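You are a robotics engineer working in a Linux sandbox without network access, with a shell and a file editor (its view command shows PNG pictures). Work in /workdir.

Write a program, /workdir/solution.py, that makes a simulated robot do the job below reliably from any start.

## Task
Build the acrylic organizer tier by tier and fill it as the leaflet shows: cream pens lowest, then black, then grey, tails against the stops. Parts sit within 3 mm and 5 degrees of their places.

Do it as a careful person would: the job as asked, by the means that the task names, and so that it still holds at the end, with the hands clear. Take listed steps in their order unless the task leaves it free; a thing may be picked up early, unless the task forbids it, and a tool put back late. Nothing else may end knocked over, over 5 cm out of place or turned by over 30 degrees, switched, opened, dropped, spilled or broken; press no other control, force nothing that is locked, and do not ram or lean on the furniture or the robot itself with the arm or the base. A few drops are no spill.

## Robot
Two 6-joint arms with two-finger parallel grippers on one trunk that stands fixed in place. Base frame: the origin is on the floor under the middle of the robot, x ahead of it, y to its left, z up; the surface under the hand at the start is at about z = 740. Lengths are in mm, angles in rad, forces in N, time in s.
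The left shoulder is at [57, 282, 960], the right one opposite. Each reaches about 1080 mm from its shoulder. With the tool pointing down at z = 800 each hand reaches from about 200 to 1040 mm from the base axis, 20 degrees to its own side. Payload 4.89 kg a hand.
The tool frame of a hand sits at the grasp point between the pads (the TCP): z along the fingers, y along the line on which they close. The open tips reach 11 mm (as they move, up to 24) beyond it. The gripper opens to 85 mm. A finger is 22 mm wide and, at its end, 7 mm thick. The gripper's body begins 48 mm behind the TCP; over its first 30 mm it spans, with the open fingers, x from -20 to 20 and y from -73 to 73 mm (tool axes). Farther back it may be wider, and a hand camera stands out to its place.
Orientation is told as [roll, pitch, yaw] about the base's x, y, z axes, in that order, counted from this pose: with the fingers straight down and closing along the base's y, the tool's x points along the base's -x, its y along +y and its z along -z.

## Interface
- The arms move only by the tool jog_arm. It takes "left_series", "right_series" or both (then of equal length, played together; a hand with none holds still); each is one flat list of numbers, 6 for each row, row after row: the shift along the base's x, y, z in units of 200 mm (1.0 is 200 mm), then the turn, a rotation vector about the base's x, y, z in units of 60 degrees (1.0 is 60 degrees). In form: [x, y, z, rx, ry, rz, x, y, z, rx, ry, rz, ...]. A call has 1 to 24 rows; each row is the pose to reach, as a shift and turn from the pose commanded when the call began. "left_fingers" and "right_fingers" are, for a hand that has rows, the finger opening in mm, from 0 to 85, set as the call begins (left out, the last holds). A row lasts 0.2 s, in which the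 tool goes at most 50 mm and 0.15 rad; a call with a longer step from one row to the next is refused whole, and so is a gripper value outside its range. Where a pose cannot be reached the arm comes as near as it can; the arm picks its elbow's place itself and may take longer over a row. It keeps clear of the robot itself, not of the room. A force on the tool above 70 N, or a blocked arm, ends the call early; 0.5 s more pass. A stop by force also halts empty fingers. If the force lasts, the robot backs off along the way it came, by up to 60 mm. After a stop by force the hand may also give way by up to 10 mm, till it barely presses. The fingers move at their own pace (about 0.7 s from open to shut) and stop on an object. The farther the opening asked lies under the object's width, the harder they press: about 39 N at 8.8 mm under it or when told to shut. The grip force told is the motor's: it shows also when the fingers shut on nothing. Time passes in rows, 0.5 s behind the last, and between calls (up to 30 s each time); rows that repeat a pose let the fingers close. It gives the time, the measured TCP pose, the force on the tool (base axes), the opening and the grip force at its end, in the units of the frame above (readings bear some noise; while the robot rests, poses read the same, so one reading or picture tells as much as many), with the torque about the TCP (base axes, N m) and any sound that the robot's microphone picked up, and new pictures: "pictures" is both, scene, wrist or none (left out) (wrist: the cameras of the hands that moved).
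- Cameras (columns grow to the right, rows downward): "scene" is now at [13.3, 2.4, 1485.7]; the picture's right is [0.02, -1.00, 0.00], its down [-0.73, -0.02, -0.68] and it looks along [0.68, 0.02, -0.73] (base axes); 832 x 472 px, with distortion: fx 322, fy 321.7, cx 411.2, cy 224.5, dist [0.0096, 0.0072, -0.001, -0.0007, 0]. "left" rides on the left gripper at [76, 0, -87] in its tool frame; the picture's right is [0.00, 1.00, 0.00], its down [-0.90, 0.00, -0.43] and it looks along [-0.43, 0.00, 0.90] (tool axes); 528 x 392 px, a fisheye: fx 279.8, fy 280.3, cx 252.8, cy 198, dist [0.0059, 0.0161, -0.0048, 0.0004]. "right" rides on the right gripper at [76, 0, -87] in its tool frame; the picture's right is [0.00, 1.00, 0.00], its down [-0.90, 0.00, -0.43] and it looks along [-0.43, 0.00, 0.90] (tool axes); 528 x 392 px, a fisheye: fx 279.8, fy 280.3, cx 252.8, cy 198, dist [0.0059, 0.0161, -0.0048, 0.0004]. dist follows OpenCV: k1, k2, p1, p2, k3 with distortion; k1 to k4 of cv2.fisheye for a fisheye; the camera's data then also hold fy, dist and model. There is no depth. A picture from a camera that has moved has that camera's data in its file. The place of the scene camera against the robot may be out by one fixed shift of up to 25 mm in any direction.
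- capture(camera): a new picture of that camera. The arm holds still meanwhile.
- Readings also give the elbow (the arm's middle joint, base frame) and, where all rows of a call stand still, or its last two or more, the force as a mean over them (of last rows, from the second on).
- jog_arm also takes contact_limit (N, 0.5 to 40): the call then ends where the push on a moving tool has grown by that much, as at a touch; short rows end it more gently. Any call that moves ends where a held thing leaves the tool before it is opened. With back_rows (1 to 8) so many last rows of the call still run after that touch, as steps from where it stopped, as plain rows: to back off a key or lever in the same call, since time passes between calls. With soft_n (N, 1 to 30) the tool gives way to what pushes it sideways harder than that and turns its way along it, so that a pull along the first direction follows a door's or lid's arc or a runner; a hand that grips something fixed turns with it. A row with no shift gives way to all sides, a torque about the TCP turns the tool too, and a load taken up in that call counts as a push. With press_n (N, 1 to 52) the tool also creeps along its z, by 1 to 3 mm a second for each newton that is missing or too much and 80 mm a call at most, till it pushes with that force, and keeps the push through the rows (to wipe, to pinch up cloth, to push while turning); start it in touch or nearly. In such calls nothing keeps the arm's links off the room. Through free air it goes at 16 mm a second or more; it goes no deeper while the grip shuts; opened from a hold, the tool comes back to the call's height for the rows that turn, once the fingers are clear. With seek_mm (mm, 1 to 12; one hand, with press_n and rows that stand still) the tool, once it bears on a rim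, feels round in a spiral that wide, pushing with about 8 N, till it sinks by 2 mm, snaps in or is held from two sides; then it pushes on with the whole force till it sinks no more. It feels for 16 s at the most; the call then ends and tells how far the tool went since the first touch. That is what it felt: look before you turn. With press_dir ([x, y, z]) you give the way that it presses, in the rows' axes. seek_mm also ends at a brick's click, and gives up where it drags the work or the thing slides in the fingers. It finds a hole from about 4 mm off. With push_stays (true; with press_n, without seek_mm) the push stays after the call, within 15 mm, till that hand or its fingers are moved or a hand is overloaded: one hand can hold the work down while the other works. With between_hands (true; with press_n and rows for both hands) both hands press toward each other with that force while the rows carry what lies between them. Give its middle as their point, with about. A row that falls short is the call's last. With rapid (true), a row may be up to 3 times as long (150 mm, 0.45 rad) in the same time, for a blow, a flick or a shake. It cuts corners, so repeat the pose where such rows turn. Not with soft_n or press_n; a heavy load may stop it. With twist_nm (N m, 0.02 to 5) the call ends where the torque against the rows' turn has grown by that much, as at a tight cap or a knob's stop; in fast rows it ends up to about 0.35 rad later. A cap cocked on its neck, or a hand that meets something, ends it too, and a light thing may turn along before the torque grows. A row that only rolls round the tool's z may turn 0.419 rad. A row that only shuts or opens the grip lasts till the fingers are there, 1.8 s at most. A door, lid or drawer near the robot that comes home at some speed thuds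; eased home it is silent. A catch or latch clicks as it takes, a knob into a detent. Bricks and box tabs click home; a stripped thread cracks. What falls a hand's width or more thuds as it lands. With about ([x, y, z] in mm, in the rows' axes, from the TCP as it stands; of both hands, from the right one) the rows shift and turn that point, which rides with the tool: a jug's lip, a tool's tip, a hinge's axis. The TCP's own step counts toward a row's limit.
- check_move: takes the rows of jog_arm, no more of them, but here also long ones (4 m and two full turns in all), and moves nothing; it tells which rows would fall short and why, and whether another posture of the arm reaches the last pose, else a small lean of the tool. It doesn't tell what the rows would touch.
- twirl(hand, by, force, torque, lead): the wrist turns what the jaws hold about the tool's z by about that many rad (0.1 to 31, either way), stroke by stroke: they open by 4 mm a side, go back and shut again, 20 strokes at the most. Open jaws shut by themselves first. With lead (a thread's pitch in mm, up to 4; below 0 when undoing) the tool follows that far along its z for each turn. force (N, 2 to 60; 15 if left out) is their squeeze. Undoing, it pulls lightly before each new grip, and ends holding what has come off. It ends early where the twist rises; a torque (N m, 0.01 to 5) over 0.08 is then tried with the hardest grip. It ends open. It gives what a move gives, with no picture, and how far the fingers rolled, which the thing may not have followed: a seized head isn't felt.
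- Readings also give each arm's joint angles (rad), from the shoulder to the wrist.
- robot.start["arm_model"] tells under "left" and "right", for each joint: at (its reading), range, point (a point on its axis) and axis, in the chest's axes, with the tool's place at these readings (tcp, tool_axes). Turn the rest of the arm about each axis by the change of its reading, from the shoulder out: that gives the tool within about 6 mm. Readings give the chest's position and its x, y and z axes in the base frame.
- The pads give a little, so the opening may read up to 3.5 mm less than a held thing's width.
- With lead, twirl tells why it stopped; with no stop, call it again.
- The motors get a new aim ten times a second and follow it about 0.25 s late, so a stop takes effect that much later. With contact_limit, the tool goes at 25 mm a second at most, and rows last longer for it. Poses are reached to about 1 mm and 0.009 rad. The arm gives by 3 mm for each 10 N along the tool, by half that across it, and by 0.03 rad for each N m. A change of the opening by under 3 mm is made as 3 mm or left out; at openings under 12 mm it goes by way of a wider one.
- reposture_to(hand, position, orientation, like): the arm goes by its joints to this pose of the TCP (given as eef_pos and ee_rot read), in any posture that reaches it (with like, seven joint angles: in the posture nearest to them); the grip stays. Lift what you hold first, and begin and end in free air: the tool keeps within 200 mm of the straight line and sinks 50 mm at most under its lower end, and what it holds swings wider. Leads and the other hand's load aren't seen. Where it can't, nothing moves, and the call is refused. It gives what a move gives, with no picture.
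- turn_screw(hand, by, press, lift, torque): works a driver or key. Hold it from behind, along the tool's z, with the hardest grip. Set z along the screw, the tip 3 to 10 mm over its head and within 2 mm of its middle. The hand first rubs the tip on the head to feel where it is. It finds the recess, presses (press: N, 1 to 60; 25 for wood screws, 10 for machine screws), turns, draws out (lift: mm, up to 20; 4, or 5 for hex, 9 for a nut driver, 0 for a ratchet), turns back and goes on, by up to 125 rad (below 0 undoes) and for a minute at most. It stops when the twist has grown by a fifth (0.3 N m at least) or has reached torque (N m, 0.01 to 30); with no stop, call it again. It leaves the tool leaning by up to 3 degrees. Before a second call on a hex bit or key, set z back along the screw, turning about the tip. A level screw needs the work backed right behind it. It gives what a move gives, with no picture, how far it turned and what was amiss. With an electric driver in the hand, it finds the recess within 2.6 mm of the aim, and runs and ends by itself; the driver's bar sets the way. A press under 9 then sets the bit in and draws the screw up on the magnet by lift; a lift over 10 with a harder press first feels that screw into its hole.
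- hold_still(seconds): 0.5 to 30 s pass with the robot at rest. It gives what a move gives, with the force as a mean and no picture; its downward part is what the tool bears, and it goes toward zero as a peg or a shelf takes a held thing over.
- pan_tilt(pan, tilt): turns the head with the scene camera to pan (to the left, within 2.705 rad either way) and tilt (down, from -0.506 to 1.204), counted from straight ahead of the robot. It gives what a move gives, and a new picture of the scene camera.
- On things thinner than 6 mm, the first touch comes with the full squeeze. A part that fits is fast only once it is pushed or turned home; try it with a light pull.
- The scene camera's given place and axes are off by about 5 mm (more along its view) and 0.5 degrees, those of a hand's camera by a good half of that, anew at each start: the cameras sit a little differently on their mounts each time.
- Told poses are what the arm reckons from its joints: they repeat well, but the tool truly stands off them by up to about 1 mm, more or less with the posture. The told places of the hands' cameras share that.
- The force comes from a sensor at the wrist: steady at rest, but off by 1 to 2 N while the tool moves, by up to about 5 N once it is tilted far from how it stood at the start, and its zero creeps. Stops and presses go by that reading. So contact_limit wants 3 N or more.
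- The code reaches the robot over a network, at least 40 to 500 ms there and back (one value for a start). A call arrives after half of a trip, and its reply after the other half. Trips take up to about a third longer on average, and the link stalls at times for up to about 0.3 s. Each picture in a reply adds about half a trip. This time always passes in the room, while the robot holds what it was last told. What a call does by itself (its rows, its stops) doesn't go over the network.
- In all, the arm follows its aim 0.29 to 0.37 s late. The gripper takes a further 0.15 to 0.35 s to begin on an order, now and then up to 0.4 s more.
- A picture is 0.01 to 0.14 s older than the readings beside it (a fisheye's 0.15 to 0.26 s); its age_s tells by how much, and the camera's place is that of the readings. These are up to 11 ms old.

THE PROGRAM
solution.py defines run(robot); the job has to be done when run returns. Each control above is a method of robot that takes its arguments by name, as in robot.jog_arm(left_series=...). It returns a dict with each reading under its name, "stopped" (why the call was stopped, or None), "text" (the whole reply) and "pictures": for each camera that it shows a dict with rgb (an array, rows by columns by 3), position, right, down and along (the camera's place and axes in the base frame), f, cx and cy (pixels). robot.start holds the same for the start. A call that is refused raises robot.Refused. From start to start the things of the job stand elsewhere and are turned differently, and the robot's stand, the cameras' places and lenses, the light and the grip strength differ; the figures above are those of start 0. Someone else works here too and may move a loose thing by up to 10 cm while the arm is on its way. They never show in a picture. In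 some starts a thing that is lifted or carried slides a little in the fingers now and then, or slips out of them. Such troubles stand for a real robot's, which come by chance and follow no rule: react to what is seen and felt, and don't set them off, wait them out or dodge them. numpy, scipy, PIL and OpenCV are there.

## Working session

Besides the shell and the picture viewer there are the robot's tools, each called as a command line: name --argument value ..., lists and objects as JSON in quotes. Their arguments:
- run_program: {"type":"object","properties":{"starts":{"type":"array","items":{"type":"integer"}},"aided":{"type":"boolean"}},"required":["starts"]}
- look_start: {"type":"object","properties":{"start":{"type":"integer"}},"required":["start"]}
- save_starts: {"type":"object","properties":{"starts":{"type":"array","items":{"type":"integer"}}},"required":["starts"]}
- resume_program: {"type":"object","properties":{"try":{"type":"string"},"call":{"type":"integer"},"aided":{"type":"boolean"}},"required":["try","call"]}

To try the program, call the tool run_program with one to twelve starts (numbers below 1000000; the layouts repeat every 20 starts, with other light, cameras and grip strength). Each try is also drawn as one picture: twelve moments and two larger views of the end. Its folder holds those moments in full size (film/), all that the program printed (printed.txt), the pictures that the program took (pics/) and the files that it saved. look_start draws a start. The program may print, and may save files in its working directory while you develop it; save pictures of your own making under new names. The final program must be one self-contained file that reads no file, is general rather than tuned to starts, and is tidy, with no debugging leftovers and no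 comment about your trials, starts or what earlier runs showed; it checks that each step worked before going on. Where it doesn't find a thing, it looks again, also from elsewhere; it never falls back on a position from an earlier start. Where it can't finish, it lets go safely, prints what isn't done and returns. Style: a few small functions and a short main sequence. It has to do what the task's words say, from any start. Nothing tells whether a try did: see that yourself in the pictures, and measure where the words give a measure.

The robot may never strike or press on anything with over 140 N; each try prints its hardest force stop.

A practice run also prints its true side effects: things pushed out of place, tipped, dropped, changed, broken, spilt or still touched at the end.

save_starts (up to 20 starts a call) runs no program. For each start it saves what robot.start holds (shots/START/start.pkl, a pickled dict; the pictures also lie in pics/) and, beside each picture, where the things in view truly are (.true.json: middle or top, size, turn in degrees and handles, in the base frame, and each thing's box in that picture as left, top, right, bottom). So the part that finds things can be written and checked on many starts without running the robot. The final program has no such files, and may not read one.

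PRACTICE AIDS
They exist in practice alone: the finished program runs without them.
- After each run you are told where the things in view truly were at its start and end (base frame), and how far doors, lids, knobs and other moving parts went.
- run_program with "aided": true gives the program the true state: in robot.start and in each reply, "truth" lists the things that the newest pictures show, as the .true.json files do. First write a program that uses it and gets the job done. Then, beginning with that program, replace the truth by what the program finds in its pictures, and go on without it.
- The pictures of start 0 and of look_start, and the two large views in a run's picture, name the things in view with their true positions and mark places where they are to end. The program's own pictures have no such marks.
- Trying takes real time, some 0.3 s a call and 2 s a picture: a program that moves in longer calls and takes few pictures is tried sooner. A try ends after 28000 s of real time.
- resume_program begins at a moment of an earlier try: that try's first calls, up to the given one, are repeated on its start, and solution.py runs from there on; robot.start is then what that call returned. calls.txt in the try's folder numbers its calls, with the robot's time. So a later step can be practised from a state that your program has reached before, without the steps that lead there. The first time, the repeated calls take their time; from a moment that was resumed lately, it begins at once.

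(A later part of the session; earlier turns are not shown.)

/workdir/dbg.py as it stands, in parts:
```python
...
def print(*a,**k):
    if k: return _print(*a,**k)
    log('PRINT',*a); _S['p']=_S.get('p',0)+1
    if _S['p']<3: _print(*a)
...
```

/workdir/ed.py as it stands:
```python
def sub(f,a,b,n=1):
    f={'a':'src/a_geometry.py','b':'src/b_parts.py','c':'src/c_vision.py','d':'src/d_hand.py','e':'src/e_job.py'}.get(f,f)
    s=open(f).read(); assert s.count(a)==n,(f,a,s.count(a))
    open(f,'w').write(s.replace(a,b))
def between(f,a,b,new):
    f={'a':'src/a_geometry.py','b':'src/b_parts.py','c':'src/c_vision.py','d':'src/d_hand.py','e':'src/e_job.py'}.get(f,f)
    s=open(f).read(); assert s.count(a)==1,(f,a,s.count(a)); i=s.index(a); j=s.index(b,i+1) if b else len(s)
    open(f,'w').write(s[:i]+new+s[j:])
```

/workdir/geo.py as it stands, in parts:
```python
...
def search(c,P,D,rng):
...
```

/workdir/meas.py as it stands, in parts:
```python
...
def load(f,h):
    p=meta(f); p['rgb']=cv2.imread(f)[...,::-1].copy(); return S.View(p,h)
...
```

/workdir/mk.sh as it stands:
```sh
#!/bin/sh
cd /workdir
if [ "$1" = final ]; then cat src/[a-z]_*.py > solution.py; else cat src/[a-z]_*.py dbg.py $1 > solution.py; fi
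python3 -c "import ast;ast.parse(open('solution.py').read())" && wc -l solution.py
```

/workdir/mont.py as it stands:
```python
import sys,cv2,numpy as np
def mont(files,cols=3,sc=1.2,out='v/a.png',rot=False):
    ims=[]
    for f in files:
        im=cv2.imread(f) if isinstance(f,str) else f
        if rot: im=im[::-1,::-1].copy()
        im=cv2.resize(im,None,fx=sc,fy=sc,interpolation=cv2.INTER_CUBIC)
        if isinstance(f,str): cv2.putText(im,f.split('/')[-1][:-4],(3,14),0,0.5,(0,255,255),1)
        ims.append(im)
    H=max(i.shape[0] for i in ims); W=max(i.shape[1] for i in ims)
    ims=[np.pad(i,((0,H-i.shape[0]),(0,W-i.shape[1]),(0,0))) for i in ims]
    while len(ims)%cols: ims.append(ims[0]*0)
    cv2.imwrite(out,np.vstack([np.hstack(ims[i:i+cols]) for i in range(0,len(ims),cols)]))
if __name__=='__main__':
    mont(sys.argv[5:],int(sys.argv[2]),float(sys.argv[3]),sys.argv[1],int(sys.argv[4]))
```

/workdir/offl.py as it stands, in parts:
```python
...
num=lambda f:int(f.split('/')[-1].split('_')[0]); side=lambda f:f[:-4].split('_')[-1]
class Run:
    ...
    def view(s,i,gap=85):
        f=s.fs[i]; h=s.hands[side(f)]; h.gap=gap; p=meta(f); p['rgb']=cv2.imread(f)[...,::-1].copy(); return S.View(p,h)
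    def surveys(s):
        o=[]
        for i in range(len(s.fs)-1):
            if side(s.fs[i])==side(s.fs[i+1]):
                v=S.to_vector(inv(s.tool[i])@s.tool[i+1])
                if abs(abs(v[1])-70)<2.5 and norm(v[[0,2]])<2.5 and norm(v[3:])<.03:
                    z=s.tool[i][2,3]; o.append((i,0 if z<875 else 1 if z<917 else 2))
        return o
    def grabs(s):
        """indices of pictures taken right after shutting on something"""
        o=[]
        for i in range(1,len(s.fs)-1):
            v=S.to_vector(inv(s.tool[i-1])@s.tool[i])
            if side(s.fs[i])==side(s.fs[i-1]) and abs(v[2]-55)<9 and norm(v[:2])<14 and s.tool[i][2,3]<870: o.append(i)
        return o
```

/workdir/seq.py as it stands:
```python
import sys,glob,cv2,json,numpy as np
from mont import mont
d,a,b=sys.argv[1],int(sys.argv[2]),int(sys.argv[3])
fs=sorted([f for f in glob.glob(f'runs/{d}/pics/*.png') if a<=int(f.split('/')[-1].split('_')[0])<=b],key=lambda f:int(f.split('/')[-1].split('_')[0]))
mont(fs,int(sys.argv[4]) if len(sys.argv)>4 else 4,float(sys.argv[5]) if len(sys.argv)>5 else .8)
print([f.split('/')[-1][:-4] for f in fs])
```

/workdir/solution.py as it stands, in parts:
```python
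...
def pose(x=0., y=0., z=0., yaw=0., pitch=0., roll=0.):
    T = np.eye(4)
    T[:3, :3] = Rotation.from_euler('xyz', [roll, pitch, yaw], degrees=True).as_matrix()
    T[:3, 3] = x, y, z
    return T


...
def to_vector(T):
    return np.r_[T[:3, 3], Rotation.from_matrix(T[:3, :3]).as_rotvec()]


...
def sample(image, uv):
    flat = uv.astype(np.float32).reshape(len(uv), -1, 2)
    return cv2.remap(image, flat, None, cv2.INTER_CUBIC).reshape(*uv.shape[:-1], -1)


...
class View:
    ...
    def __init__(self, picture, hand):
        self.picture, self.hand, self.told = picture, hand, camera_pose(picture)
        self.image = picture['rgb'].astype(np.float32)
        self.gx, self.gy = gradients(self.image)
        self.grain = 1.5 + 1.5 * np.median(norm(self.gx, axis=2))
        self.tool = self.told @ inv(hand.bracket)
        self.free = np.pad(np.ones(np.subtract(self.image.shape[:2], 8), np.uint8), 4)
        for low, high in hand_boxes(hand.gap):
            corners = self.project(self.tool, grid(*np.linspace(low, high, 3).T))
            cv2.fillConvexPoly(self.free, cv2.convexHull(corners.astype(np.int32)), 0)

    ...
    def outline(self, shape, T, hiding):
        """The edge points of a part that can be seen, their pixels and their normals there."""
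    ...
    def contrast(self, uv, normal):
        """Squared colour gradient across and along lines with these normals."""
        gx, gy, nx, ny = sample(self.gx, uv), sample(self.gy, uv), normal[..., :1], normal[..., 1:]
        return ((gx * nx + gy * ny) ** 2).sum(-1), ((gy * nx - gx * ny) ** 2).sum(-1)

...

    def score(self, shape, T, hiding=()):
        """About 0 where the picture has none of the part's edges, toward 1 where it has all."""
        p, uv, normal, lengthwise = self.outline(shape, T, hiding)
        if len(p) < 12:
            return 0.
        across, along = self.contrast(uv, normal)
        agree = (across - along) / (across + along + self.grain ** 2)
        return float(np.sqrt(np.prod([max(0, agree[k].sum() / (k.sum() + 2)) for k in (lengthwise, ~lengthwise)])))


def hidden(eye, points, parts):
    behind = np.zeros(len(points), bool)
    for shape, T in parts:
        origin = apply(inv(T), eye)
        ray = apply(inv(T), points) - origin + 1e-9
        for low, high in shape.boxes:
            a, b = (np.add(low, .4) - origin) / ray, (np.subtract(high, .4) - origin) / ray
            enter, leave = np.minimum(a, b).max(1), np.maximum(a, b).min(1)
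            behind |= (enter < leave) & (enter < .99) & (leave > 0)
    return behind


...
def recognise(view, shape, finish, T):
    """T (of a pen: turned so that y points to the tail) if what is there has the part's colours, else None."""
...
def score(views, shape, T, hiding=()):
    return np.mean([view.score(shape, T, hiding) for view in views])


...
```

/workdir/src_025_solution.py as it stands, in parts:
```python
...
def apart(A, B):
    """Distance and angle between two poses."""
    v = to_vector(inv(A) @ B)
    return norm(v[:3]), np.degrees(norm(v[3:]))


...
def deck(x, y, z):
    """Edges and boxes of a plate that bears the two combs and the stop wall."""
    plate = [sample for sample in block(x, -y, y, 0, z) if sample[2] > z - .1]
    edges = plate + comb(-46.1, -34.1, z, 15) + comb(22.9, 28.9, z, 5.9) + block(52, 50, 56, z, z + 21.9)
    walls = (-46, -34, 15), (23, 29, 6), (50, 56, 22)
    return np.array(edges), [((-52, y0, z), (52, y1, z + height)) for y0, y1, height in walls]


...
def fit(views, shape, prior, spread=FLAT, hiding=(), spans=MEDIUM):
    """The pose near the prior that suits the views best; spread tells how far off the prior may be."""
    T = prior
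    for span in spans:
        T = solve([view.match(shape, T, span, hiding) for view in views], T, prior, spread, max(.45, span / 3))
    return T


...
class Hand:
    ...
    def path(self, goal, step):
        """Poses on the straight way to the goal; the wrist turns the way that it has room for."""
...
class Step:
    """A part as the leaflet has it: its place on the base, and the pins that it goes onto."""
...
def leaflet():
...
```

View /workdir/v/a.png

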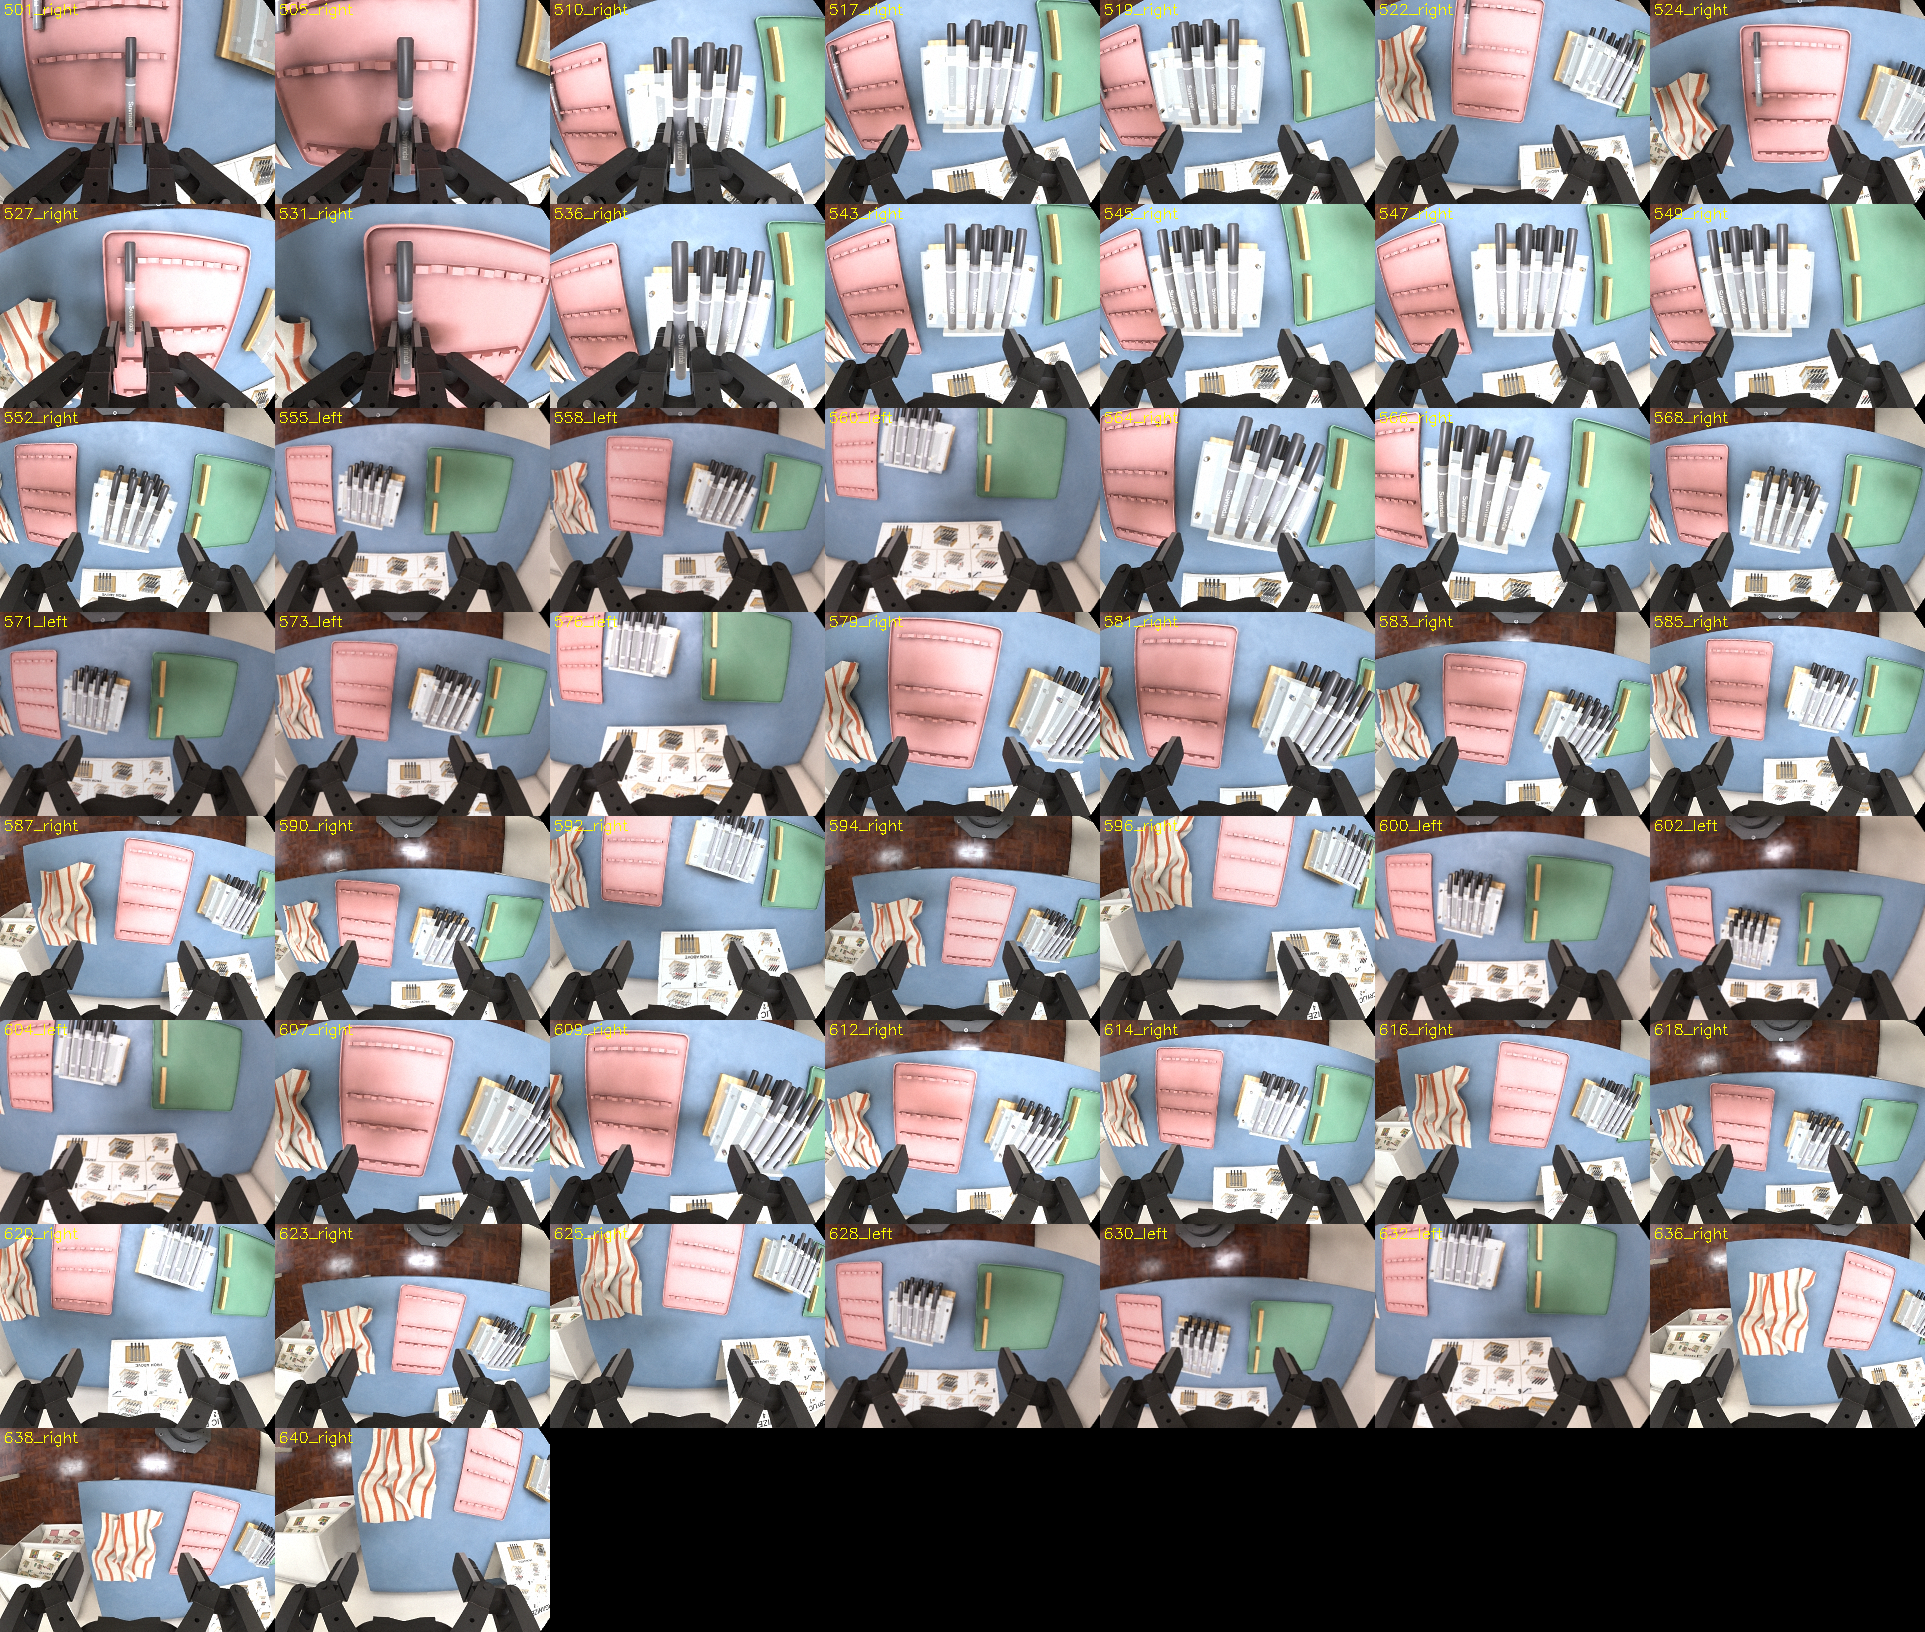

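```bash
cd /workdir && cat > r4.py <<'E'
from offl import *
from multiprocessing import Pool
def one(d):
    R=Run(d); sv=dict(R.surveys()); G=set(R.grabs()); o=[]; i=0
    while i<len(R.fs):
        f=R.fs[i]
        if i in sv:
            im=cv2.imread(f); sat=(im.min(2)>=250).mean()
            o.append(f'S{sv[i]}{side(f)[0]}'+(f'({sat*100:.0f})' if sat>.02 else '')); i+=2; continue
        o.append(f'[{num(f)}]' if i in G else '.'); i+=1
    return d[-4:]+' '+''.join(o)
if __name__=='__main__':
    with Pool(2) as p:
        for r in p.imap(one,sorted(glob.glob(f'runs/{sys.argv[1]}*'))): print(r,flush=True)
E
time python3 r4.py 025
```

```text
6016 ...........S0r(3)..[49].S0r...[78].S0r...[107].S0r(3)...[135].S0r.S0l..[169].S0l(3)...[196].S0l(4)...[223].S1l(8).S1r..[254].S1r...[281].S1r(4)...[308].S1r...[334].S1r.S1l(6)..[367].S1l...[393].S1l...[419].S2l(13).S2r..[449].S2r...[475].S2r...[501].S2r...[527].S2r.S2l(8)..[559].S2l(5)...[585].S2l(4)
6017 ...........S0l..[48]..S0r..[79].S0r...[108].S0r...[136].S0r...[164].S0r.S0l..[197].S0l...[224].S0l...[250].S1l.S1r..[282].S1r...[309].S1r...[335].S1r...[361].S1r.S1l..[394].S1l...[420].S1l...[446].S2l.S2r..[477].S2r...[503].S2r...[529].S2r...[555].S2r.S2l..[587].S2l...[614].S2l
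6018 ...........S0l(2)..[51]..S0r(4)..[83].S0r...[113].S0r...[141].S0r...[169].S0r.S0l..[202].S0l...[229].S0l...[256].S1l.S1r(5)..[288].S1r...[314].S1r...[341].S1r...[367].S1r.S1l(4)..[400].S1l...[426]......S1l...[472]....S2l.....[516].S2r...[542].S2r(4)...[568].S2r...[593].S2r.S2l(5)..[625]....S2l...[663].................S2l
6019 ...........S0l..[54]..S0r..[85].S0r...[114].S0r...[143].S0r...[172].S0r.S0l..[206].S0lS0l...[237].S0l...[264].S1l.S1r..[294].S1r...[321].S1r...[347].S1r...[373].S1r.S1l..[406].S1l...[432]..S1l...[462].S2l.S2r..[492].S2r...[518].S2r...[544].S2r...[570].S2r.S2l..[602].S2l...[629]..S2lS2l.....S2lS2l.....S2lS2l.....S2l
6020 ...........S0l..[52]....[77]..S0r(2)..[108].S0r...[136].S0r...[164].S0r(2)...[191].S0r.S0l..[224]..S0l...[255]..................S0l...[352].S1l.S1r(7)..[382].S1r(9)...[409].S1r(2)...[435].S1r(4)...[461].S1r.S1l..[493]..S1l...[520]..S1l...[550].S2l.S2r(3)..[580].S2r(3)...[606].S2r(5)...[632].S2r(4)...[658].S2r.S2l..[690].S2l...[717]................S2l
6021 ...........S0r..[52].S0r...[83].S0r...[111].S0r...[139].S0r.S0l(4)..[173].S0l(5)...[201].S0l(7)...[227].S1l(18)S1l(18)....[259]...................................S0l(15)................
6022 ...........S0r(3)..[48].S0r(4)...[78].S0r(4)...[107].S0r(5)...[135].S0r(3).S0l..[169].S0l...[196].S0l...[223].S1l.S1r(10)..[254].S1r(8)...[280].S1r(9)...[307].S1r...[335].S1r(2).S1l..[368].S1l...[395].S1l...[421].S2l.S2r(8)..[451].S2r(13)...[477].S2r(5)...[505].S2r(9)...[531].S2r(10)S2r(11)....S2r(7)....S2r(2)..........S2r(2)................
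6023 ...........S0r..[52].S0r...[82].S0r...[110].S0r...[138].S0r.S0l..[173].S0l...[201].S0l...[229].S1l.S1r..[260].S1r...[286].S1r...[313].S1r...[342].S1r(2).S1l..[374].S1l...[401]..S1l...[433].S2l.S2r..[463].S2r...[489].S2r...[515].S2r...[543].S2r.S2l(6)..[575].S2l...[601].....S2l
6024 ...........S0r..[47].S0r...[76].S0r...[105].S0r...[133].S0r.S0l..[167].S0l...[194].S0l...[221].S1l.S1r..[252].S1r...[279].S1r...[305].S1r...[332].S1r.S1l..[364].S1l...[391].S1l...[417].S2l.S2r..[447].S2r...[473].S2r...[499].S2r...[525].S2r.S2l..[556].S2l...[582].S2l
6025 ...........S0r..[47].S0r...[76].S0r...[105].S0r(4)...[133].S0r.S0l..[167].S0l...[194].S0l...[221].S1l.S1r..[252].S1r...[279].S1r(7)...[305].S1r...[332].S1r(8).S1l..[365].S1l...[391].S1l(2)...[417].S2l.S2r..[447].S2r...[473].S2r...[499].S2r(2)...[525].S2r.S2l..[556].S2l...[582].S2l
6026 ...........S0l..[52]..S0r..[83].S0r...[111].S0r...[139].S0r...[170].S0r.S0l..[206].S0l...[233].S0l...[259].S1l.S1r..[290].S1r...[317].S1r...[343].S1r...[369].S1r.S1l..[404].S1l...[430].S1l...[456].S2l.S2r..[486].S2r...[512].S2r...[538].S2r...[566].S2r.S2l..[598].S2l...[625].S2l
6027 ................S0l..[62]..S0r..[93].S0r...[121].S0r....[150].S0r...[178].S0r.S0l..[212].S0l...[239].S0l...[268].S1l.S1r..[298].S1r...[324].S1r...[351].S1r...[379].S1r.S1l..[411].S1l...[437].S1l...[466].S2l.S2r..[496].S2r...[522].S2r...[547].S2r...[575].S2r.S2l..[607].S2l...[633].S2l
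real	5m24.946s
user	10m29.208s
sys	0m0.711s
```

```bash
cd /workdir && python3 seq.py 025_start6019 620 760 6 .6
```

```text
['622_left', '625_left', '629_left', '635_left', '639_left', '646_left', '648_left', '650_left', '652_left', '654_left', '656_left', '659_left', '665_left', '670_left', '677_left', '679_left', '681_left', '683_left', '685_left', '687_left', '690_left', '696_left', '700_left', '708_left', '710_left', '712_left', '714_left', '716_left', '718_left', '720_left', '726_left', '731_left', '739_left', '741_left']
```

View /workdir/v/a.png

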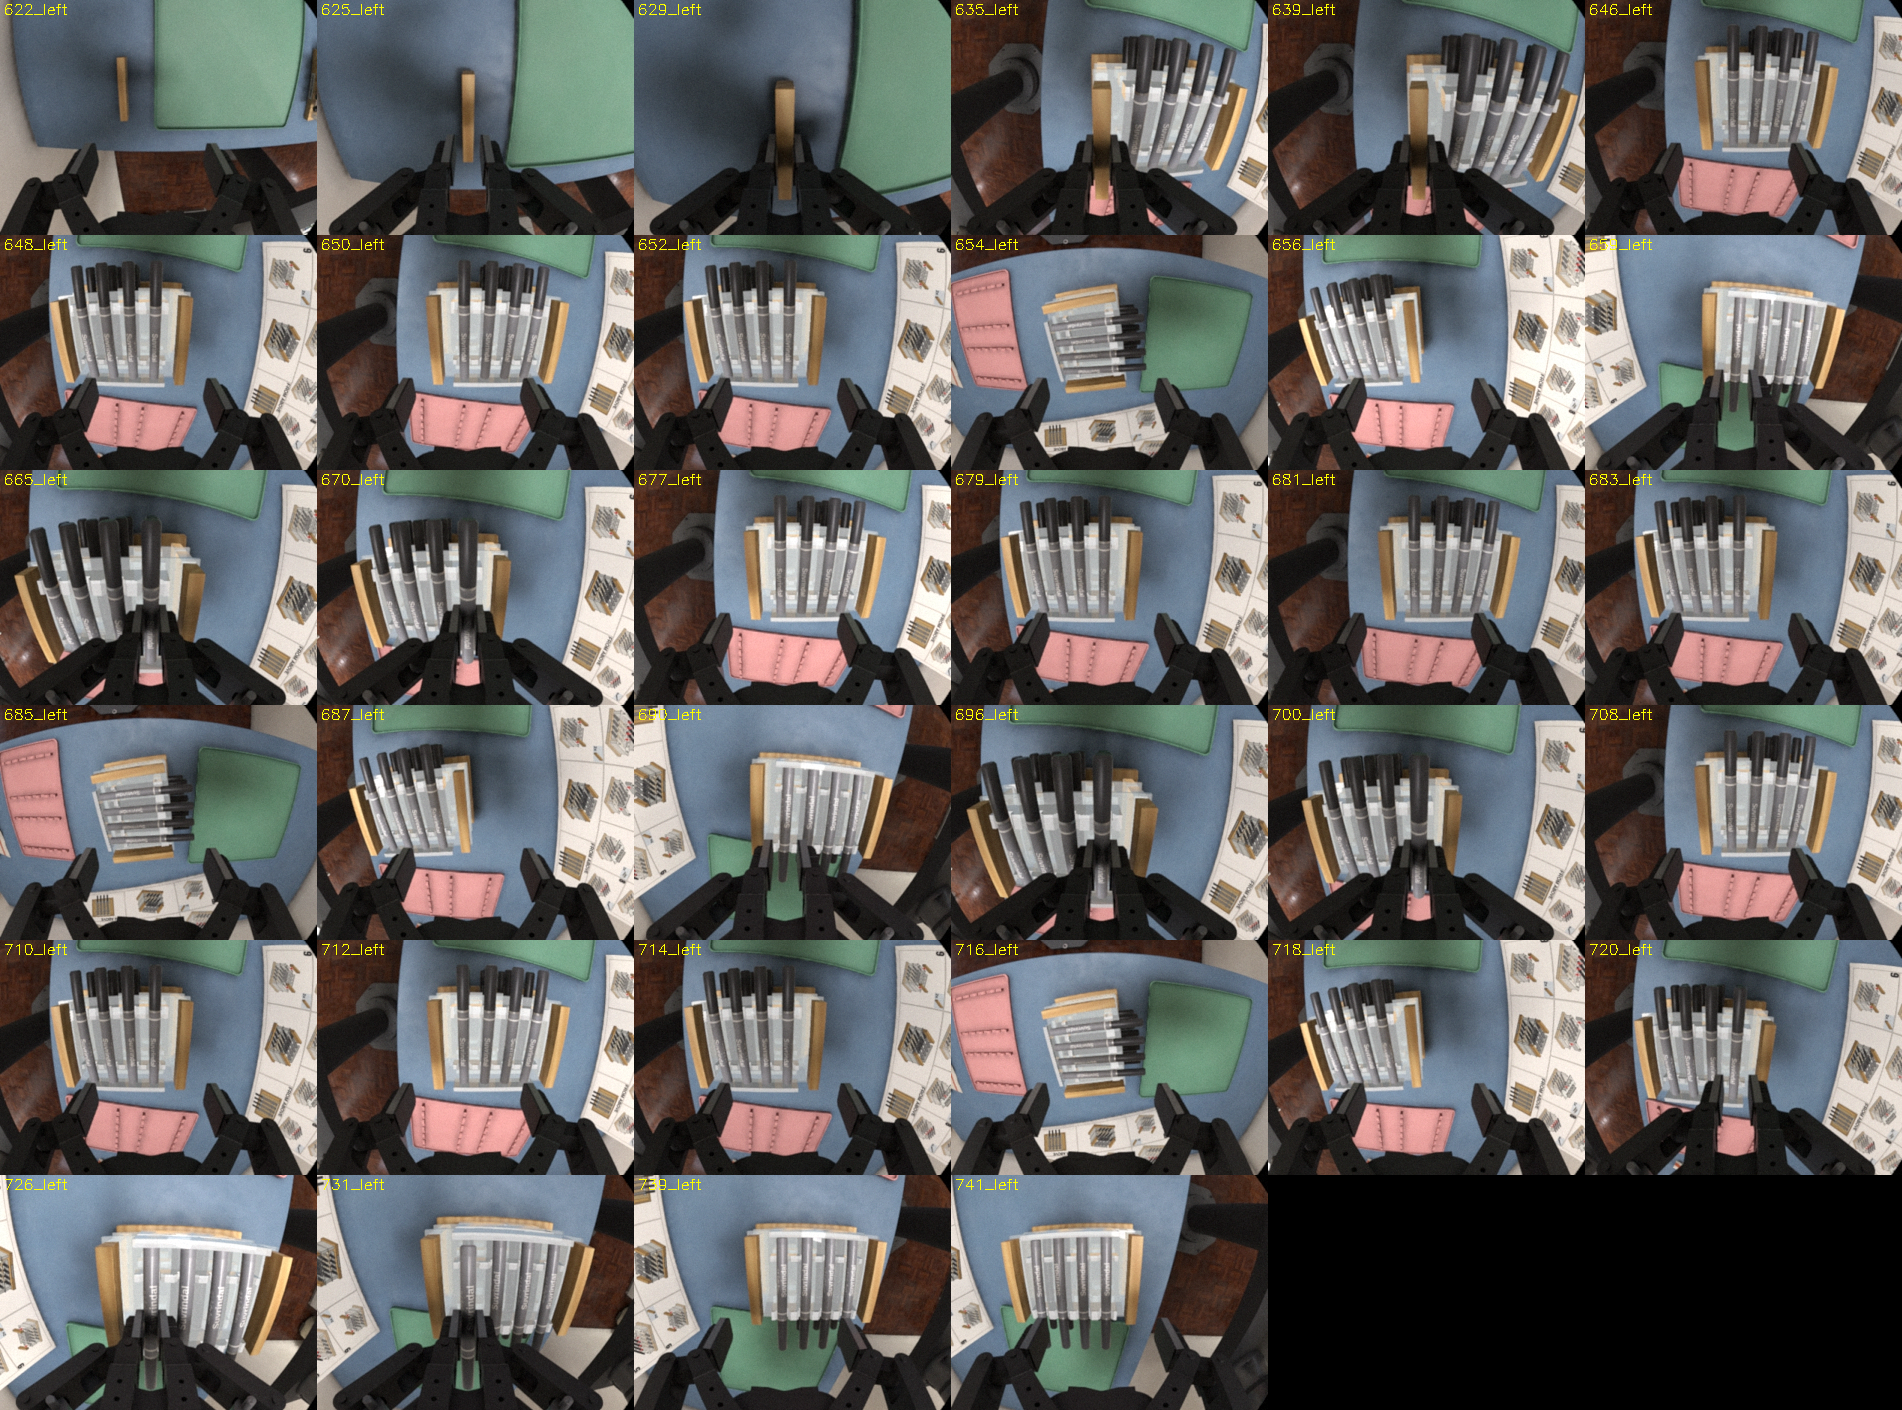

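```bash
cd /workdir && cat > hs.py <<'E'
"""offline harness: every survey of a run with the steps built by then"""
from offl import *
def states(R):
    """[(picture index, number of steps built, base pose)]"""
    c='v/st_'+R.d.split('/')[-1]+'.pkl'
    if os.path.exists(c): return pickle.load(open(c,'rb'))
    sv=dict(R.surveys()); G=R.grabs(); steps=S.leaflet(); base=R.base; n=0; out=[]; last=0
    for i in sorted(sv):
        if i-1 in sv and out and out[-1][0]==i-1: continue
        for g in G:
            if last<g<i and g+1<i and norm(R.tool[g+1][:2,3]-base[:2,3])<90 and R.tool[g+1][2,3]<R.tool[i][2,3]+5 and n<20:
                if not (R.d.endswith('6021') and n==7): n+=1
        last=i
        built=[S.Step(S.BASE,'wood',np.eye(4))]+steps[:n]
        deck,*parts=built[max(k for k,s in enumerate(built) if s.shape in (S.BASE,S.REST)):]
        views=[R.view(i),R.view(i+1)]; st=[(p.shape,base@p.place) for p in parts]
        T=S.fit(views,deck.shape,base@deck.place,S.FLAT,st,(7,*S.MEDIUM)); nb=T@inv(deck.place)
        if S.apart(nb,base)[0]>8: continue
        out.append((i,n,base,nb)); base=nb
    pickle.dump(out,open(c,'wb')); return out
def tier(n):
    built=[S.Step(S.BASE,'wood',np.eye(4))]+S.leaflet()[:n]
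    return built[max(k for k,s in enumerate(built) if s.shape in (S.BASE,S.REST)):]
def one(d):
    R=Run(d); return d[-4:],[(n) for i,n,_,_ in states(R)]
if __name__=='__main__':
    from multiprocessing import Pool
    with Pool(2) as p:
        for r in p.imap(one,sorted(glob.glob('runs/023*')+glob.glob('runs/025*'))): print(r[0],*r[1],flush=True)
E
time SOL=src_025_solution.py python3 hs.py
python3 - <<'E'
import cv2,numpy as np,glob
for f,(x,y) in (('025_start6021/pics/239_left',(300,150)),('025_start6021/pics/245_left',(240,150)),('025_start6022/pics/543_right',(220,180))):
    im=cv2.imread('runs/'+f+'.png'); print(f); print(im[y,x-12:x+12].T)
for d in ('025_start6021','025_start6022','025_start6019'):
  for s in ('left','right'):
    m=[((cv2.imread(f)/255.)**2.2).mean() for f in sorted(glob.glob(f'runs/{d}/pics/*{s}.png'))[::2]]; print(d,s,np.percentile(m,[5,25,50,75,95]).round(3))
E
```

```text
5004 0 1 2 3 4 4 5 6 7 7 8 9 10 11 11 12 13 14 14 15 16 17 18 18 19 20
5005 0 1 2 3 4 4 5 6 7 7 8 9 10 11 11 12 13 14 14 15 16 17 18 18 19 20
5006 0 0 1 2 3 4 4 5 6 7 7 8 9 10 11 11 12 13 14 14 15 16 17 18 19 19 20 20
5007 0 0 1 2 3 4 4 5 6 7 7 8 9 10 11 11 12 13 14 14 15 16 17 18 18 19 20
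5008 0 0 1 2 3 4 4 5 6 7 7 8 9 10 11 11 12 13 14 14 15 16 17 18 18 19 20
5009 0 0 1 2 3 4 4 5 6 7 7 8 9 10 11 11 12 13 14 14 15 16 17 18 18 19 20
5010 0 1 2 3 4 4 5 6 7 7 8 9 10 11 11 12 13 14 14 15 16 17 18 18 19 20
5011 0 1 2 3 3 4 5 6 7 7 8 9 9 10 10 11 11 12 13 14 14 15 16 17 17 18 19 20
5012 0 1 2 3 4 4 5 6 7 7 8 9 10 11 11 12 13 14 14 15 16 17 18 18 19 20
5013 0 1 2 3 4 4 5 6 7 7 8 9 10 11 11 12 13 14 14 15 16 17 18 18 19 20
5014 0 1 2 3 4 4 5 6 7 7 8 9 10 11 11 12 13 14 14 15 16 17 18 18 19 20
5015 0 1 2 3 4 4 5 6 7 7 8 9 10 11 11 12 13 14 14 15 16 17 18 18 19 20
6016 0 1 2 3 4 4 5 6 7 7 8 9 10 11 11 12 13 14 14 15 16 17 18 18 19 20
6017 0 0 1 2 3 4 4 5 6 7 7 8 9 10 11 11 12 13 14 14 15 16 17 18 18 19 20
6018 0 0 1 2 3 4 4 5 6 7 7 8 9 10 11 11 12 13 14 15 16 17 18 18 19 20
6019 0 0 1 2 3 4 4 5 5 6 7 7 8 9 10 11 11 12 13 14 14 15 16 17 18 18 19 20 20 20 20 20 20 20
6020 0 0 1 2 3 4 4 5 6 7 7 8 9 10 11 11 12 13 14 14 15 16 17 18 18 19 20
6021 0 1 2 3 4 4 5 6 7 7 7
6022 0 1 2 3 4 4 5 6 7 7 8 9 10 11 11 12 13 14 14 15 16 17 18 18 18 18 18
6023 0 1 2 3 4 4 5 6 7 7 8 9 10 11 11 12 13 14 14 15 16 17 18 18 19 20
6024 0 1 2 3 4 4 5 6 7 7 8 9 10 11 11 12 13 14 14 15 16 17 18 18 19 20
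6025 0 1 2 3 4 4 5 6 7 7 8 9 10 11 11 12 13 14 14 15 16 17 18 18 19 20
6026 0 0 1 2 3 4 4 5 6 7 7 8 9 10 11 11 12 13 14 14 15 16 17 18 18 19 20
6027 0 0 1 2 3 4 4 5 6 7 7 8 9 10 11 11 12 13 14 14 15 16 17 18 18 19 20
025_start6021/pics/239_left
[[255 255 255 253 254 255 254 253 253 254 254 252 253 252 252 250 253 252
  255 254 251 251 255 252]
 [255 255 255 255 255 255 255 255 253 255 255 255 255 255 255 255 255 255
  255 255 253 255 255 255]
 [255 255 255 255 255 255 255 255 254 254 255 255 255 255 255 255 255 254
  255 255 254 255 255 255]]
025_start6021/pics/245_left
[[245 250 255 255 255 255 255 254 253 254 255 255 255 255 255 251 244 237
  239 241 239 240 241 242]
 [253 255 255 255 255 255 255 254 253 255 255 255 255 255 255 254 253 250
  250 251 249 250 252 254]
 [254 255 255 255 255 255 255 254 253 254 255 255 255 255 255 253 251 246
  247 248 247 248 250 251]]
025_start6022/pics/543_right
[[254 253 255 255 255 254 254 255 255 254 255 254 254 255 255 255 255 255
  254 255 255 254 253 255]
 [254 254 255 255 254 255 254 255 255 255 255 255 255 255 255 255 255 255
  254 255 255 255 255 255]
 [255 254 255 255 255 253 253 255 255 254 255 255 255 255 255 255 254 255
  255 255 255 255 255 255]]
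025_start6021 left [0.428 0.482 0.567 0.612 0.638]
025_start6021 right [0.167 0.186 0.214 0.249 0.276]
025_start6022 left [0.177 0.223 0.259 0.284 0.34 ]
025_start6022 right [0.298 0.349 0.401 0.44  0.489]
025_start6019 left [0.142 0.171 0.193 0.224 0.263]
025_start6019 right [0.146 0.175 0.194 0.22  0.242]
real	0m29.060s
user	0m54.450s
sys	0m0.854s
```

save_starts --starts '[7000,7001,7002,7003,7004,7005,7006,7007,7008,7009,7010,7011,7012,7013,7014,7015,7016,7017,7018,7019]'

```text
shots/7000: start.pkl, pics/000_scene.true.json, pics/000_right.true.json, pics/000_left.true.json
shots/7001: start.pkl, pics/000_scene.true.json, pics/000_right.true.json, pics/000_left.true.json
shots/7002: start.pkl, pics/000_scene.true.json, pics/000_right.true.json, pics/000_left.true.json
shots/7003: start.pkl, pics/000_scene.true.json, pics/000_right.true.json, pics/000_left.true.json
shots/7004: start.pkl, pics/000_scene.true.json, pics/000_right.true.json, pics/000_left.true.json
shots/7005: start.pkl, pics/000_scene.true.json, pics/000_right.true.json, pics/000_left.true.json
shots/7006: start.pkl, pics/000_scene.true.json, pics/000_right.true.json, pics/000_left.true.json
shots/7007: start.pkl, pics/000_scene.true.json, pics/000_right.true.json, pics/000_left.true.json
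shots/7008: start.pkl, pics/000_scene.true.json, pics/000_right.true.json, pics/000_left.true.json
shots/7009: start.pkl, pics/000_scene.true.json, pics/000_right.true.json, pics/000_left.true.json
shots/7010: start.pkl, pics/000_scene.true.json, pics/000_right.true.json, pics/000_left.true.json
shots/7011: start.pkl, pics/000_scene.true.json, pics/000_right.true.json, pics/000_left.true.json
shots/7012: start.pkl, pics/000_scene.true.json, pics/000_right.true.json, pics/000_left.true.json
shots/7013: start.pkl, pics/000_scene.true.json, pics/000_right.true.json, pics/000_left.true.json
shots/7014: start.pkl, pics/000_scene.true.json, pics/000_right.true.json, pics/000_left.true.json
shots/7015: start.pkl, pics/000_scene.true.json, pics/000_right.true.json, pics/000_left.true.json
shots/7016: start.pkl, pics/000_scene.true.json, pics/000_right.true.json, pics/000_left.true.json
shots/7017: start.pkl, pics/000_scene.true.json, pics/000_right.true.json, pics/000_left.true.json
shots/7018: start.pkl, pics/000_scene.true.json, pics/000_right.true.json, pics/000_left.true.json
shots/7019: start.pkl, pics/000_scene.true.json, pics/000_right.true.json, pics/000_left.true.json
```

```bash
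cd /workdir && cat > gains.py <<'E'
import cv2,numpy as np,glob,re,sys
o={}
for d in glob.glob('runs/*')+glob.glob('shots/*'):
    n=int(re.search(r'(\d+)$',d).group(1))
    try: ims=[cv2.imread(glob.glob(f'{d}/pics/000_{s}.png')[0]) for s in('left','right')]
    except Exception: continue
    if d.startswith('runs') and len(open(d+'/calls.txt').readlines())<300: continue
    o[n]=[((im/255.)**2.2).mean() for im in ims]+[d[0]]
a=np.array([v[:2] for v in o.values()]); print(len(o),np.percentile(a,[0,2,10,50,90,98,100]).round(3),'corr',np.corrcoef(np.log(a.T))[0,1].round(2))
f=lambda ks:' '.join('%d%s(%.2f %.2f)'%(k,o[k][2],*o[k][:2]) for k in ks)
print('max',f(sorted(o,key=lambda k:-max(o[k][:2]))[:14]))
print('both',f(sorted(o,key=lambda k:-min(o[k][:2]))[:8]))
print('dark',f(sorted(o,key=lambda k:min(o[k][:2]))[:10]))
E
python3 gains.py
```

```text
Traceback (most recent call last):
  File "/workdir/gains.py", line 7, in <module>
    if d.startswith('runs') and len(open(d+'/calls.txt').readlines())<300: continue
                                    ~~~~^^^^^^^^^^^^^^^^
FileNotFoundError: [Errno 2] No such file or directory: 'runs/002_start4/calls.txt'
```

```bash
cd /workdir && sed -i "s/    if d.startswith('runs') and len.*/    if d.startswith('runs') and len(glob.glob(d+'\/pics\/*.png'))<100: continue/" gains.py && python3 gains.py
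```

```text
120 [0.099 0.149 0.202 0.276 0.38  0.443 0.546] corr 0.44
max 7001s(0.27 0.55) 6021r(0.50 0.28) 104r(0.46 0.37) 5015r(0.45 0.29) 7010s(0.41 0.45) 5009r(0.36 0.44) 6022r(0.31 0.44) 3004r(0.39 0.40) 1007r(0.40 0.34) 7003s(0.39 0.38) 1013r(0.31 0.39) 6016r(0.39 0.36) 4012r(0.39 0.10) 4018r(0.34 0.39)
both 7010s(0.41 0.45) 3004r(0.39 0.40) 7003s(0.39 0.38) 5005r(0.38 0.38) 104r(0.46 0.37) 2509r(0.37 0.38) 5009r(0.36 0.44) 6016r(0.39 0.36)
dark 4012r(0.39 0.10) 4017r(0.18 0.11) 5007r(0.14 0.22) 3007r(0.16 0.14) 6017r(0.15 0.17) 6026r(0.15 0.23) 16s(0.18 0.15) 4023r(0.17 0.25) 4016r(0.21 0.18) 7002s(0.18 0.23)
```

```bash
cd /workdir && python3 - <<'E'
from ed import *
sub('c',"""        self.tool = self.told @ inv(hand.bracket)
""","""        self.glare = ((cv2.erode(self.image.mean(2), np.ones((5, 5))) - 228) / 15).clip(0, .85)
        self.tool = self.told @ inv(hand.bracket)
""")
between('c',"    def score(self, shape, T, hiding=()):","\n\ndef hidden",'''    def score(self, shape, T, hiding=()):
        """About 0 where the picture has none of the part's edges, toward 1 where it has all.

        Where the picture is burnt out, a missing edge tells little.
        """
        p, uv, normal, lengthwise = self.outline(shape, T, hiding)
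        if len(p) < 12:
            return 0.
        across, along = self.contrast(uv, normal)
        agree = (across - along) / (across + along + self.grain ** 2)
        telling = 1 - sample(self.glare, uv)[:, 0]
        means = [agree[k] @ telling[k] / (telling[k].sum() + 2) for k in (lengthwise, ~lengthwise)]
        return float(np.sqrt(np.maximum(means, 0).prod()))
''')
E
./mk.sh final; cp solution.py v/cand.py
cat > r5.py <<'E'
from hs import *
from multiprocessing import Pool
def old(views,*a):
    g=[v.glare for v in views]
    for v in views: v.glare=v.glare*0
    r=S.score(views,*a)
    for v,x in zip(views,g): v.glare=x
    return r
def one(d):
    R=Run(d); rec=[]
    for i,n,prev,base in states(R):
        views=[R.view(i),R.view(i+1)]; tt=tier(n); deck=tt[0]
        for s in tt:
            place=base@s.place; others=[(p.shape,base@p.place) for p in tt if p is not s]; pen=s.shape is S.PEN
            starts=[place@S.pose(y=y) for y in (0,-4,-8)] if pen else [place]
            fits=[S.fit(views,s.shape,a,(4,4,3,2,.01 if pen else 2,3),others,sp) for a in starts for sp in (S.NARROW,S.MEDIUM)]
            P=max(fits,key=lambda P:S.score(views,s.shape,P,others)); v=S.to_vector(inv(place)@P)
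            rd=[S.recognise(w,s.shape,s.finish,P) for w in views]
            back=all(Q is not None and Q[:3,1]@P[:3,1]<0 for Q in rd)
            rec.append(dict(run=int(d[-4:]),pic=num(R.fs[i]),n=n,name=s.shape.name,x0=s.place[0,3],v=v[:3],a=np.degrees(norm(v[3:])),new=S.score(views,s.shape,P,others),old=old(views,s.shape,P,others),back=back,lo=min(w.score(s.shape,place,others) for w in views),k=float(views[0].tool[:3,0]@base[:3,1])))
    return rec
if __name__=='__main__':
    A=[]
    with Pool(2) as p:
        for r in p.imap(one,sorted(sum([glob.glob(f'runs/{a}*') for a in sys.argv[1:]],[]))): A+=r
    pickle.dump(A,open('v/r5.pkl','wb'))
E
time SOL=v/cand.py python3 r5.py 023 025
```

```text
1093 solution.py
real	2m27.006s
user	4m37.381s
sys	0m1.188s
```

```bash
cd /workdir && cat > r6.py <<'E'
import pickle,numpy as np
A=[r for r in pickle.load(open('v/r5.pkl','rb')) if r['run'] not in (5011,) and not (r['run']==5006 and r['n']>=18)]
f=lambda r:'%d/%d n%d x%d v%s a%.1f new %.2f old %.2f k%d'%(r['run'],r['pic'],r['n'],r['x0'],r['v'].round(1).tolist(),r['a'],r['new'],r['old'],round(r['k']))
for nm in ('base','pen rest','riser','rail','pen'):
    B=[r for r in A if r['name']==nm]; print('==',nm,len(B))
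    for key in ('new','old','lo','a'): print(' ',key,np.percentile([r[key] for r in B],[0,1,5,50,95,99,100]).round(2))
    for j in range(3): print('  xyz'[2+j],np.percentile([r['v'][j] for r in B if nm!='pen' or r['run']>6000],[0,1,5,50,95,99,100]).round(1))
    for r in sorted(B,key=lambda r:r['new'])[:4]: print('   low',f(r))
    for r in B:
        x,y,z=r['v']; lo,hi=(-2,3) if nm=='pen' else (-2.5,2.5)
        if r['run']>6000 or nm!='pen':
            if not(abs(x)<2.5 and lo<y<hi and abs(z)<3.5 and r['a']<3) or (r['back'] and nm=='pen'): print('   OFF',f(r),r['back'])
E
python3 r6.py
```

```text
== base 195
  new [0.53 0.56 0.61 0.72 0.82 0.84 0.86]
  old [0.45 0.55 0.61 0.71 0.82 0.84 0.86]
  lo [0.49 0.56 0.59 0.7  0.81 0.83 0.85]
  a [0.02 0.02 0.04 0.19 0.49 0.6  0.85]
x [-0.3 -0.2 -0.1 -0.   0.1  0.2  0.3]
y [-0.5 -0.2 -0.2  0.   0.2  0.4  0.7]
z [-0.5 -0.4 -0.3  0.1  0.4  0.6  0.9]
   low 6021/213 n6 x0 v[-0.0, 0.1, -0.1] a0.4 new 0.53 old 0.45 k1
   low 5006/247 n6 x0 v[-0.2, 0.2, 0.1] a0.5 new 0.56 old 0.55 k1
   low 6022/209 n6 x0 v[0.0, -0.2, 0.3] a0.2 new 0.56 old 0.56 k-1
   low 6023/214 n6 x0 v[-0.1, 0.2, 0.2] a0.3 new 0.59 old 0.59 k1
== pen rest 401
  new [0.42 0.47 0.51 0.62 0.76 0.78 0.79]
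  old [0.31 0.41 0.48 0.61 0.75 0.77 0.79]
  lo [0.32 0.44 0.48 0.61 0.74 0.76 0.79]
  a [0.01 0.02 0.06 0.21 0.52 0.77 1.57]
x [-0.7 -0.2 -0.1 -0.   0.1  0.2  0.3]
y [-0.6 -0.3 -0.2 -0.   0.1  0.2  0.3]
z [-0.9 -0.5 -0.3  0.1  0.5  0.7  0.9]
   low 6022/607 n18 x0 v[-0.1, -0.1, 0.2] a0.3 new 0.42 old 0.41 k-1
   low 6022/579 n18 x0 v[0.1, -0.1, 0.4] a0.3 new 0.45 old 0.45 k-1
   low 6022/547 n18 x0 v[0.0, 0.0, -0.1] a0.1 new 0.46 old 0.38 k-1
   low 6022/543 n18 x0 v[0.0, -0.0, 0.1] a0.1 new 0.47 old 0.39 k-1
== riser 136
  new [0.63 0.65 0.68 0.73 0.78 0.79 0.81]
  old [0.6  0.64 0.67 0.73 0.78 0.79 0.81]
  lo [0.39 0.46 0.5  0.66 0.75 0.76 0.76]
  a [0.12 0.14 0.21 0.47 0.91 1.11 1.6 ]
x [-0.8 -0.7 -0.5  0.1  0.8  1.2  1.2]
y [-2.1 -1.7 -1.2 -0.2  0.8  1.   1.2]
z [-2.5 -1.7 -1.1 -0.1  0.9  1.1  1.3]
   low 5004/376 n12 x-70 v[-0.3, -1.0, -0.8] a0.5 new 0.63 old 0.63 k1
   low 6024/207 n6 x-70 v[0.1, -0.3, -0.6] a0.4 new 0.64 old 0.64 k1
   low 6021/213 n6 x70 v[-0.2, 0.2, 0.5] a1.1 new 0.65 old 0.60 k1
   low 5004/206 n6 x-70 v[-0.2, -0.5, 0.1] a0.2 new 0.65 old 0.65 k1
== rail 72
  new [0.73 0.74 0.75 0.81 0.87 0.89 0.89]
  old [0.73 0.74 0.75 0.81 0.87 0.89 0.89]
  lo [0.27 0.38 0.46 0.68 0.78 0.79 0.8 ]
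  a [0.22 0.22 0.42 0.81 1.28 1.4  1.46]
x [-1.1 -1.  -0.7  0.1  0.8  1.1  1.3]
y [-1.5 -1.5 -1.1 -0.3  1.3  1.6  1.6]
z [-1.2 -1.2 -1.  -0.2  0.8  1.1  1.2]
   low 5008/608 n19 x-70 v[-0.3, 0.2, -0.8] a1.0 new 0.73 old 0.73 k1
   low 6019/739 n20 x70 v[0.1, -0.3, -0.6] a0.7 new 0.74 old 0.74 k1
   low 6018/738 n20 x-70 v[0.0, 0.1, -1.0] a0.8 new 0.74 old 0.74 k-1
   low 5004/606 n20 x70 v[-0.6, 0.4, 1.2] a0.9 new 0.75 old 0.75 k1
== pen 1490
  new [0.14 0.41 0.59 0.77 0.87 0.89 0.9 ]
  old [0.14 0.41 0.58 0.77 0.87 0.89 0.9 ]
  lo [0.   0.   0.   0.65 0.81 0.84 0.88]
  a [0.   0.03 0.06 0.35 1.24 1.86 4.22]
x [-1.9 -0.8 -0.6 -0.2  0.6  1.   1.6]
y [-7.7 -1.3 -0.9  0.1  1.8  2.4  3. ]
z [-3.  -1.9 -1.3 -0.   0.9  1.6  2.9]
   low 5005/347 n11 x39 v[0.2, 0.3, 0.0] a0.4 new 0.14 old 0.14 k1
   low 5012/184 n5 x39 v[0.1, -1.8, 1.2] a1.2 new 0.20 old 0.20 k1
   low 6016/182 n5 x39 v[0.6, 0.6, 0.3] a1.1 new 0.26 old 0.26 k1
   low 6016/209 n6 x39 v[0.6, 1.0, 0.1] a0.6 new 0.28 old 0.28 k1
   OFF 6018/191 n4 x-13 v[0.6, -0.4, 2.6] a4.2 new 0.73 old 0.73 k1 False
   OFF 6018/191 n4 x13 v[-0.0, -0.5, 2.5] a4.0 new 0.77 old 0.77 k1 False
   OFF 6019/219 n5 x-39 v[0.3, 3.0, 0.9] a1.1 new 0.65 old 0.65 k1 False
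   OFF 6019/646 n20 x-39 v[-0.2, -7.7, -0.6] a0.8 new 0.48 old 0.48 k-1 False
   OFF 6019/650 n20 x-39 v[-0.4, -6.8, -0.9] a0.6 new 0.49 old 0.49 k-1 False
   OFF 6019/677 n20 x-39 v[0.6, -7.6, -0.3] a0.7 new 0.49 old 0.49 k-1 False
   OFF 6019/681 n20 x-39 v[0.5, -7.1, -1.0] a0.5 new 0.49 old 0.49 k-1 False
   OFF 6019/708 n20 x-39 v[0.3, -7.0, -0.9] a0.3 new 0.52 old 0.52 k-1 False
   OFF 6019/712 n20 x-39 v[0.5, -7.0, -0.3] a0.5 new 0.57 old 0.57 k-1 False
   OFF 6021/161 n4 x39 v[1.5, -0.6, -1.4] a3.3 new 0.72 old 0.72 k0 False
```

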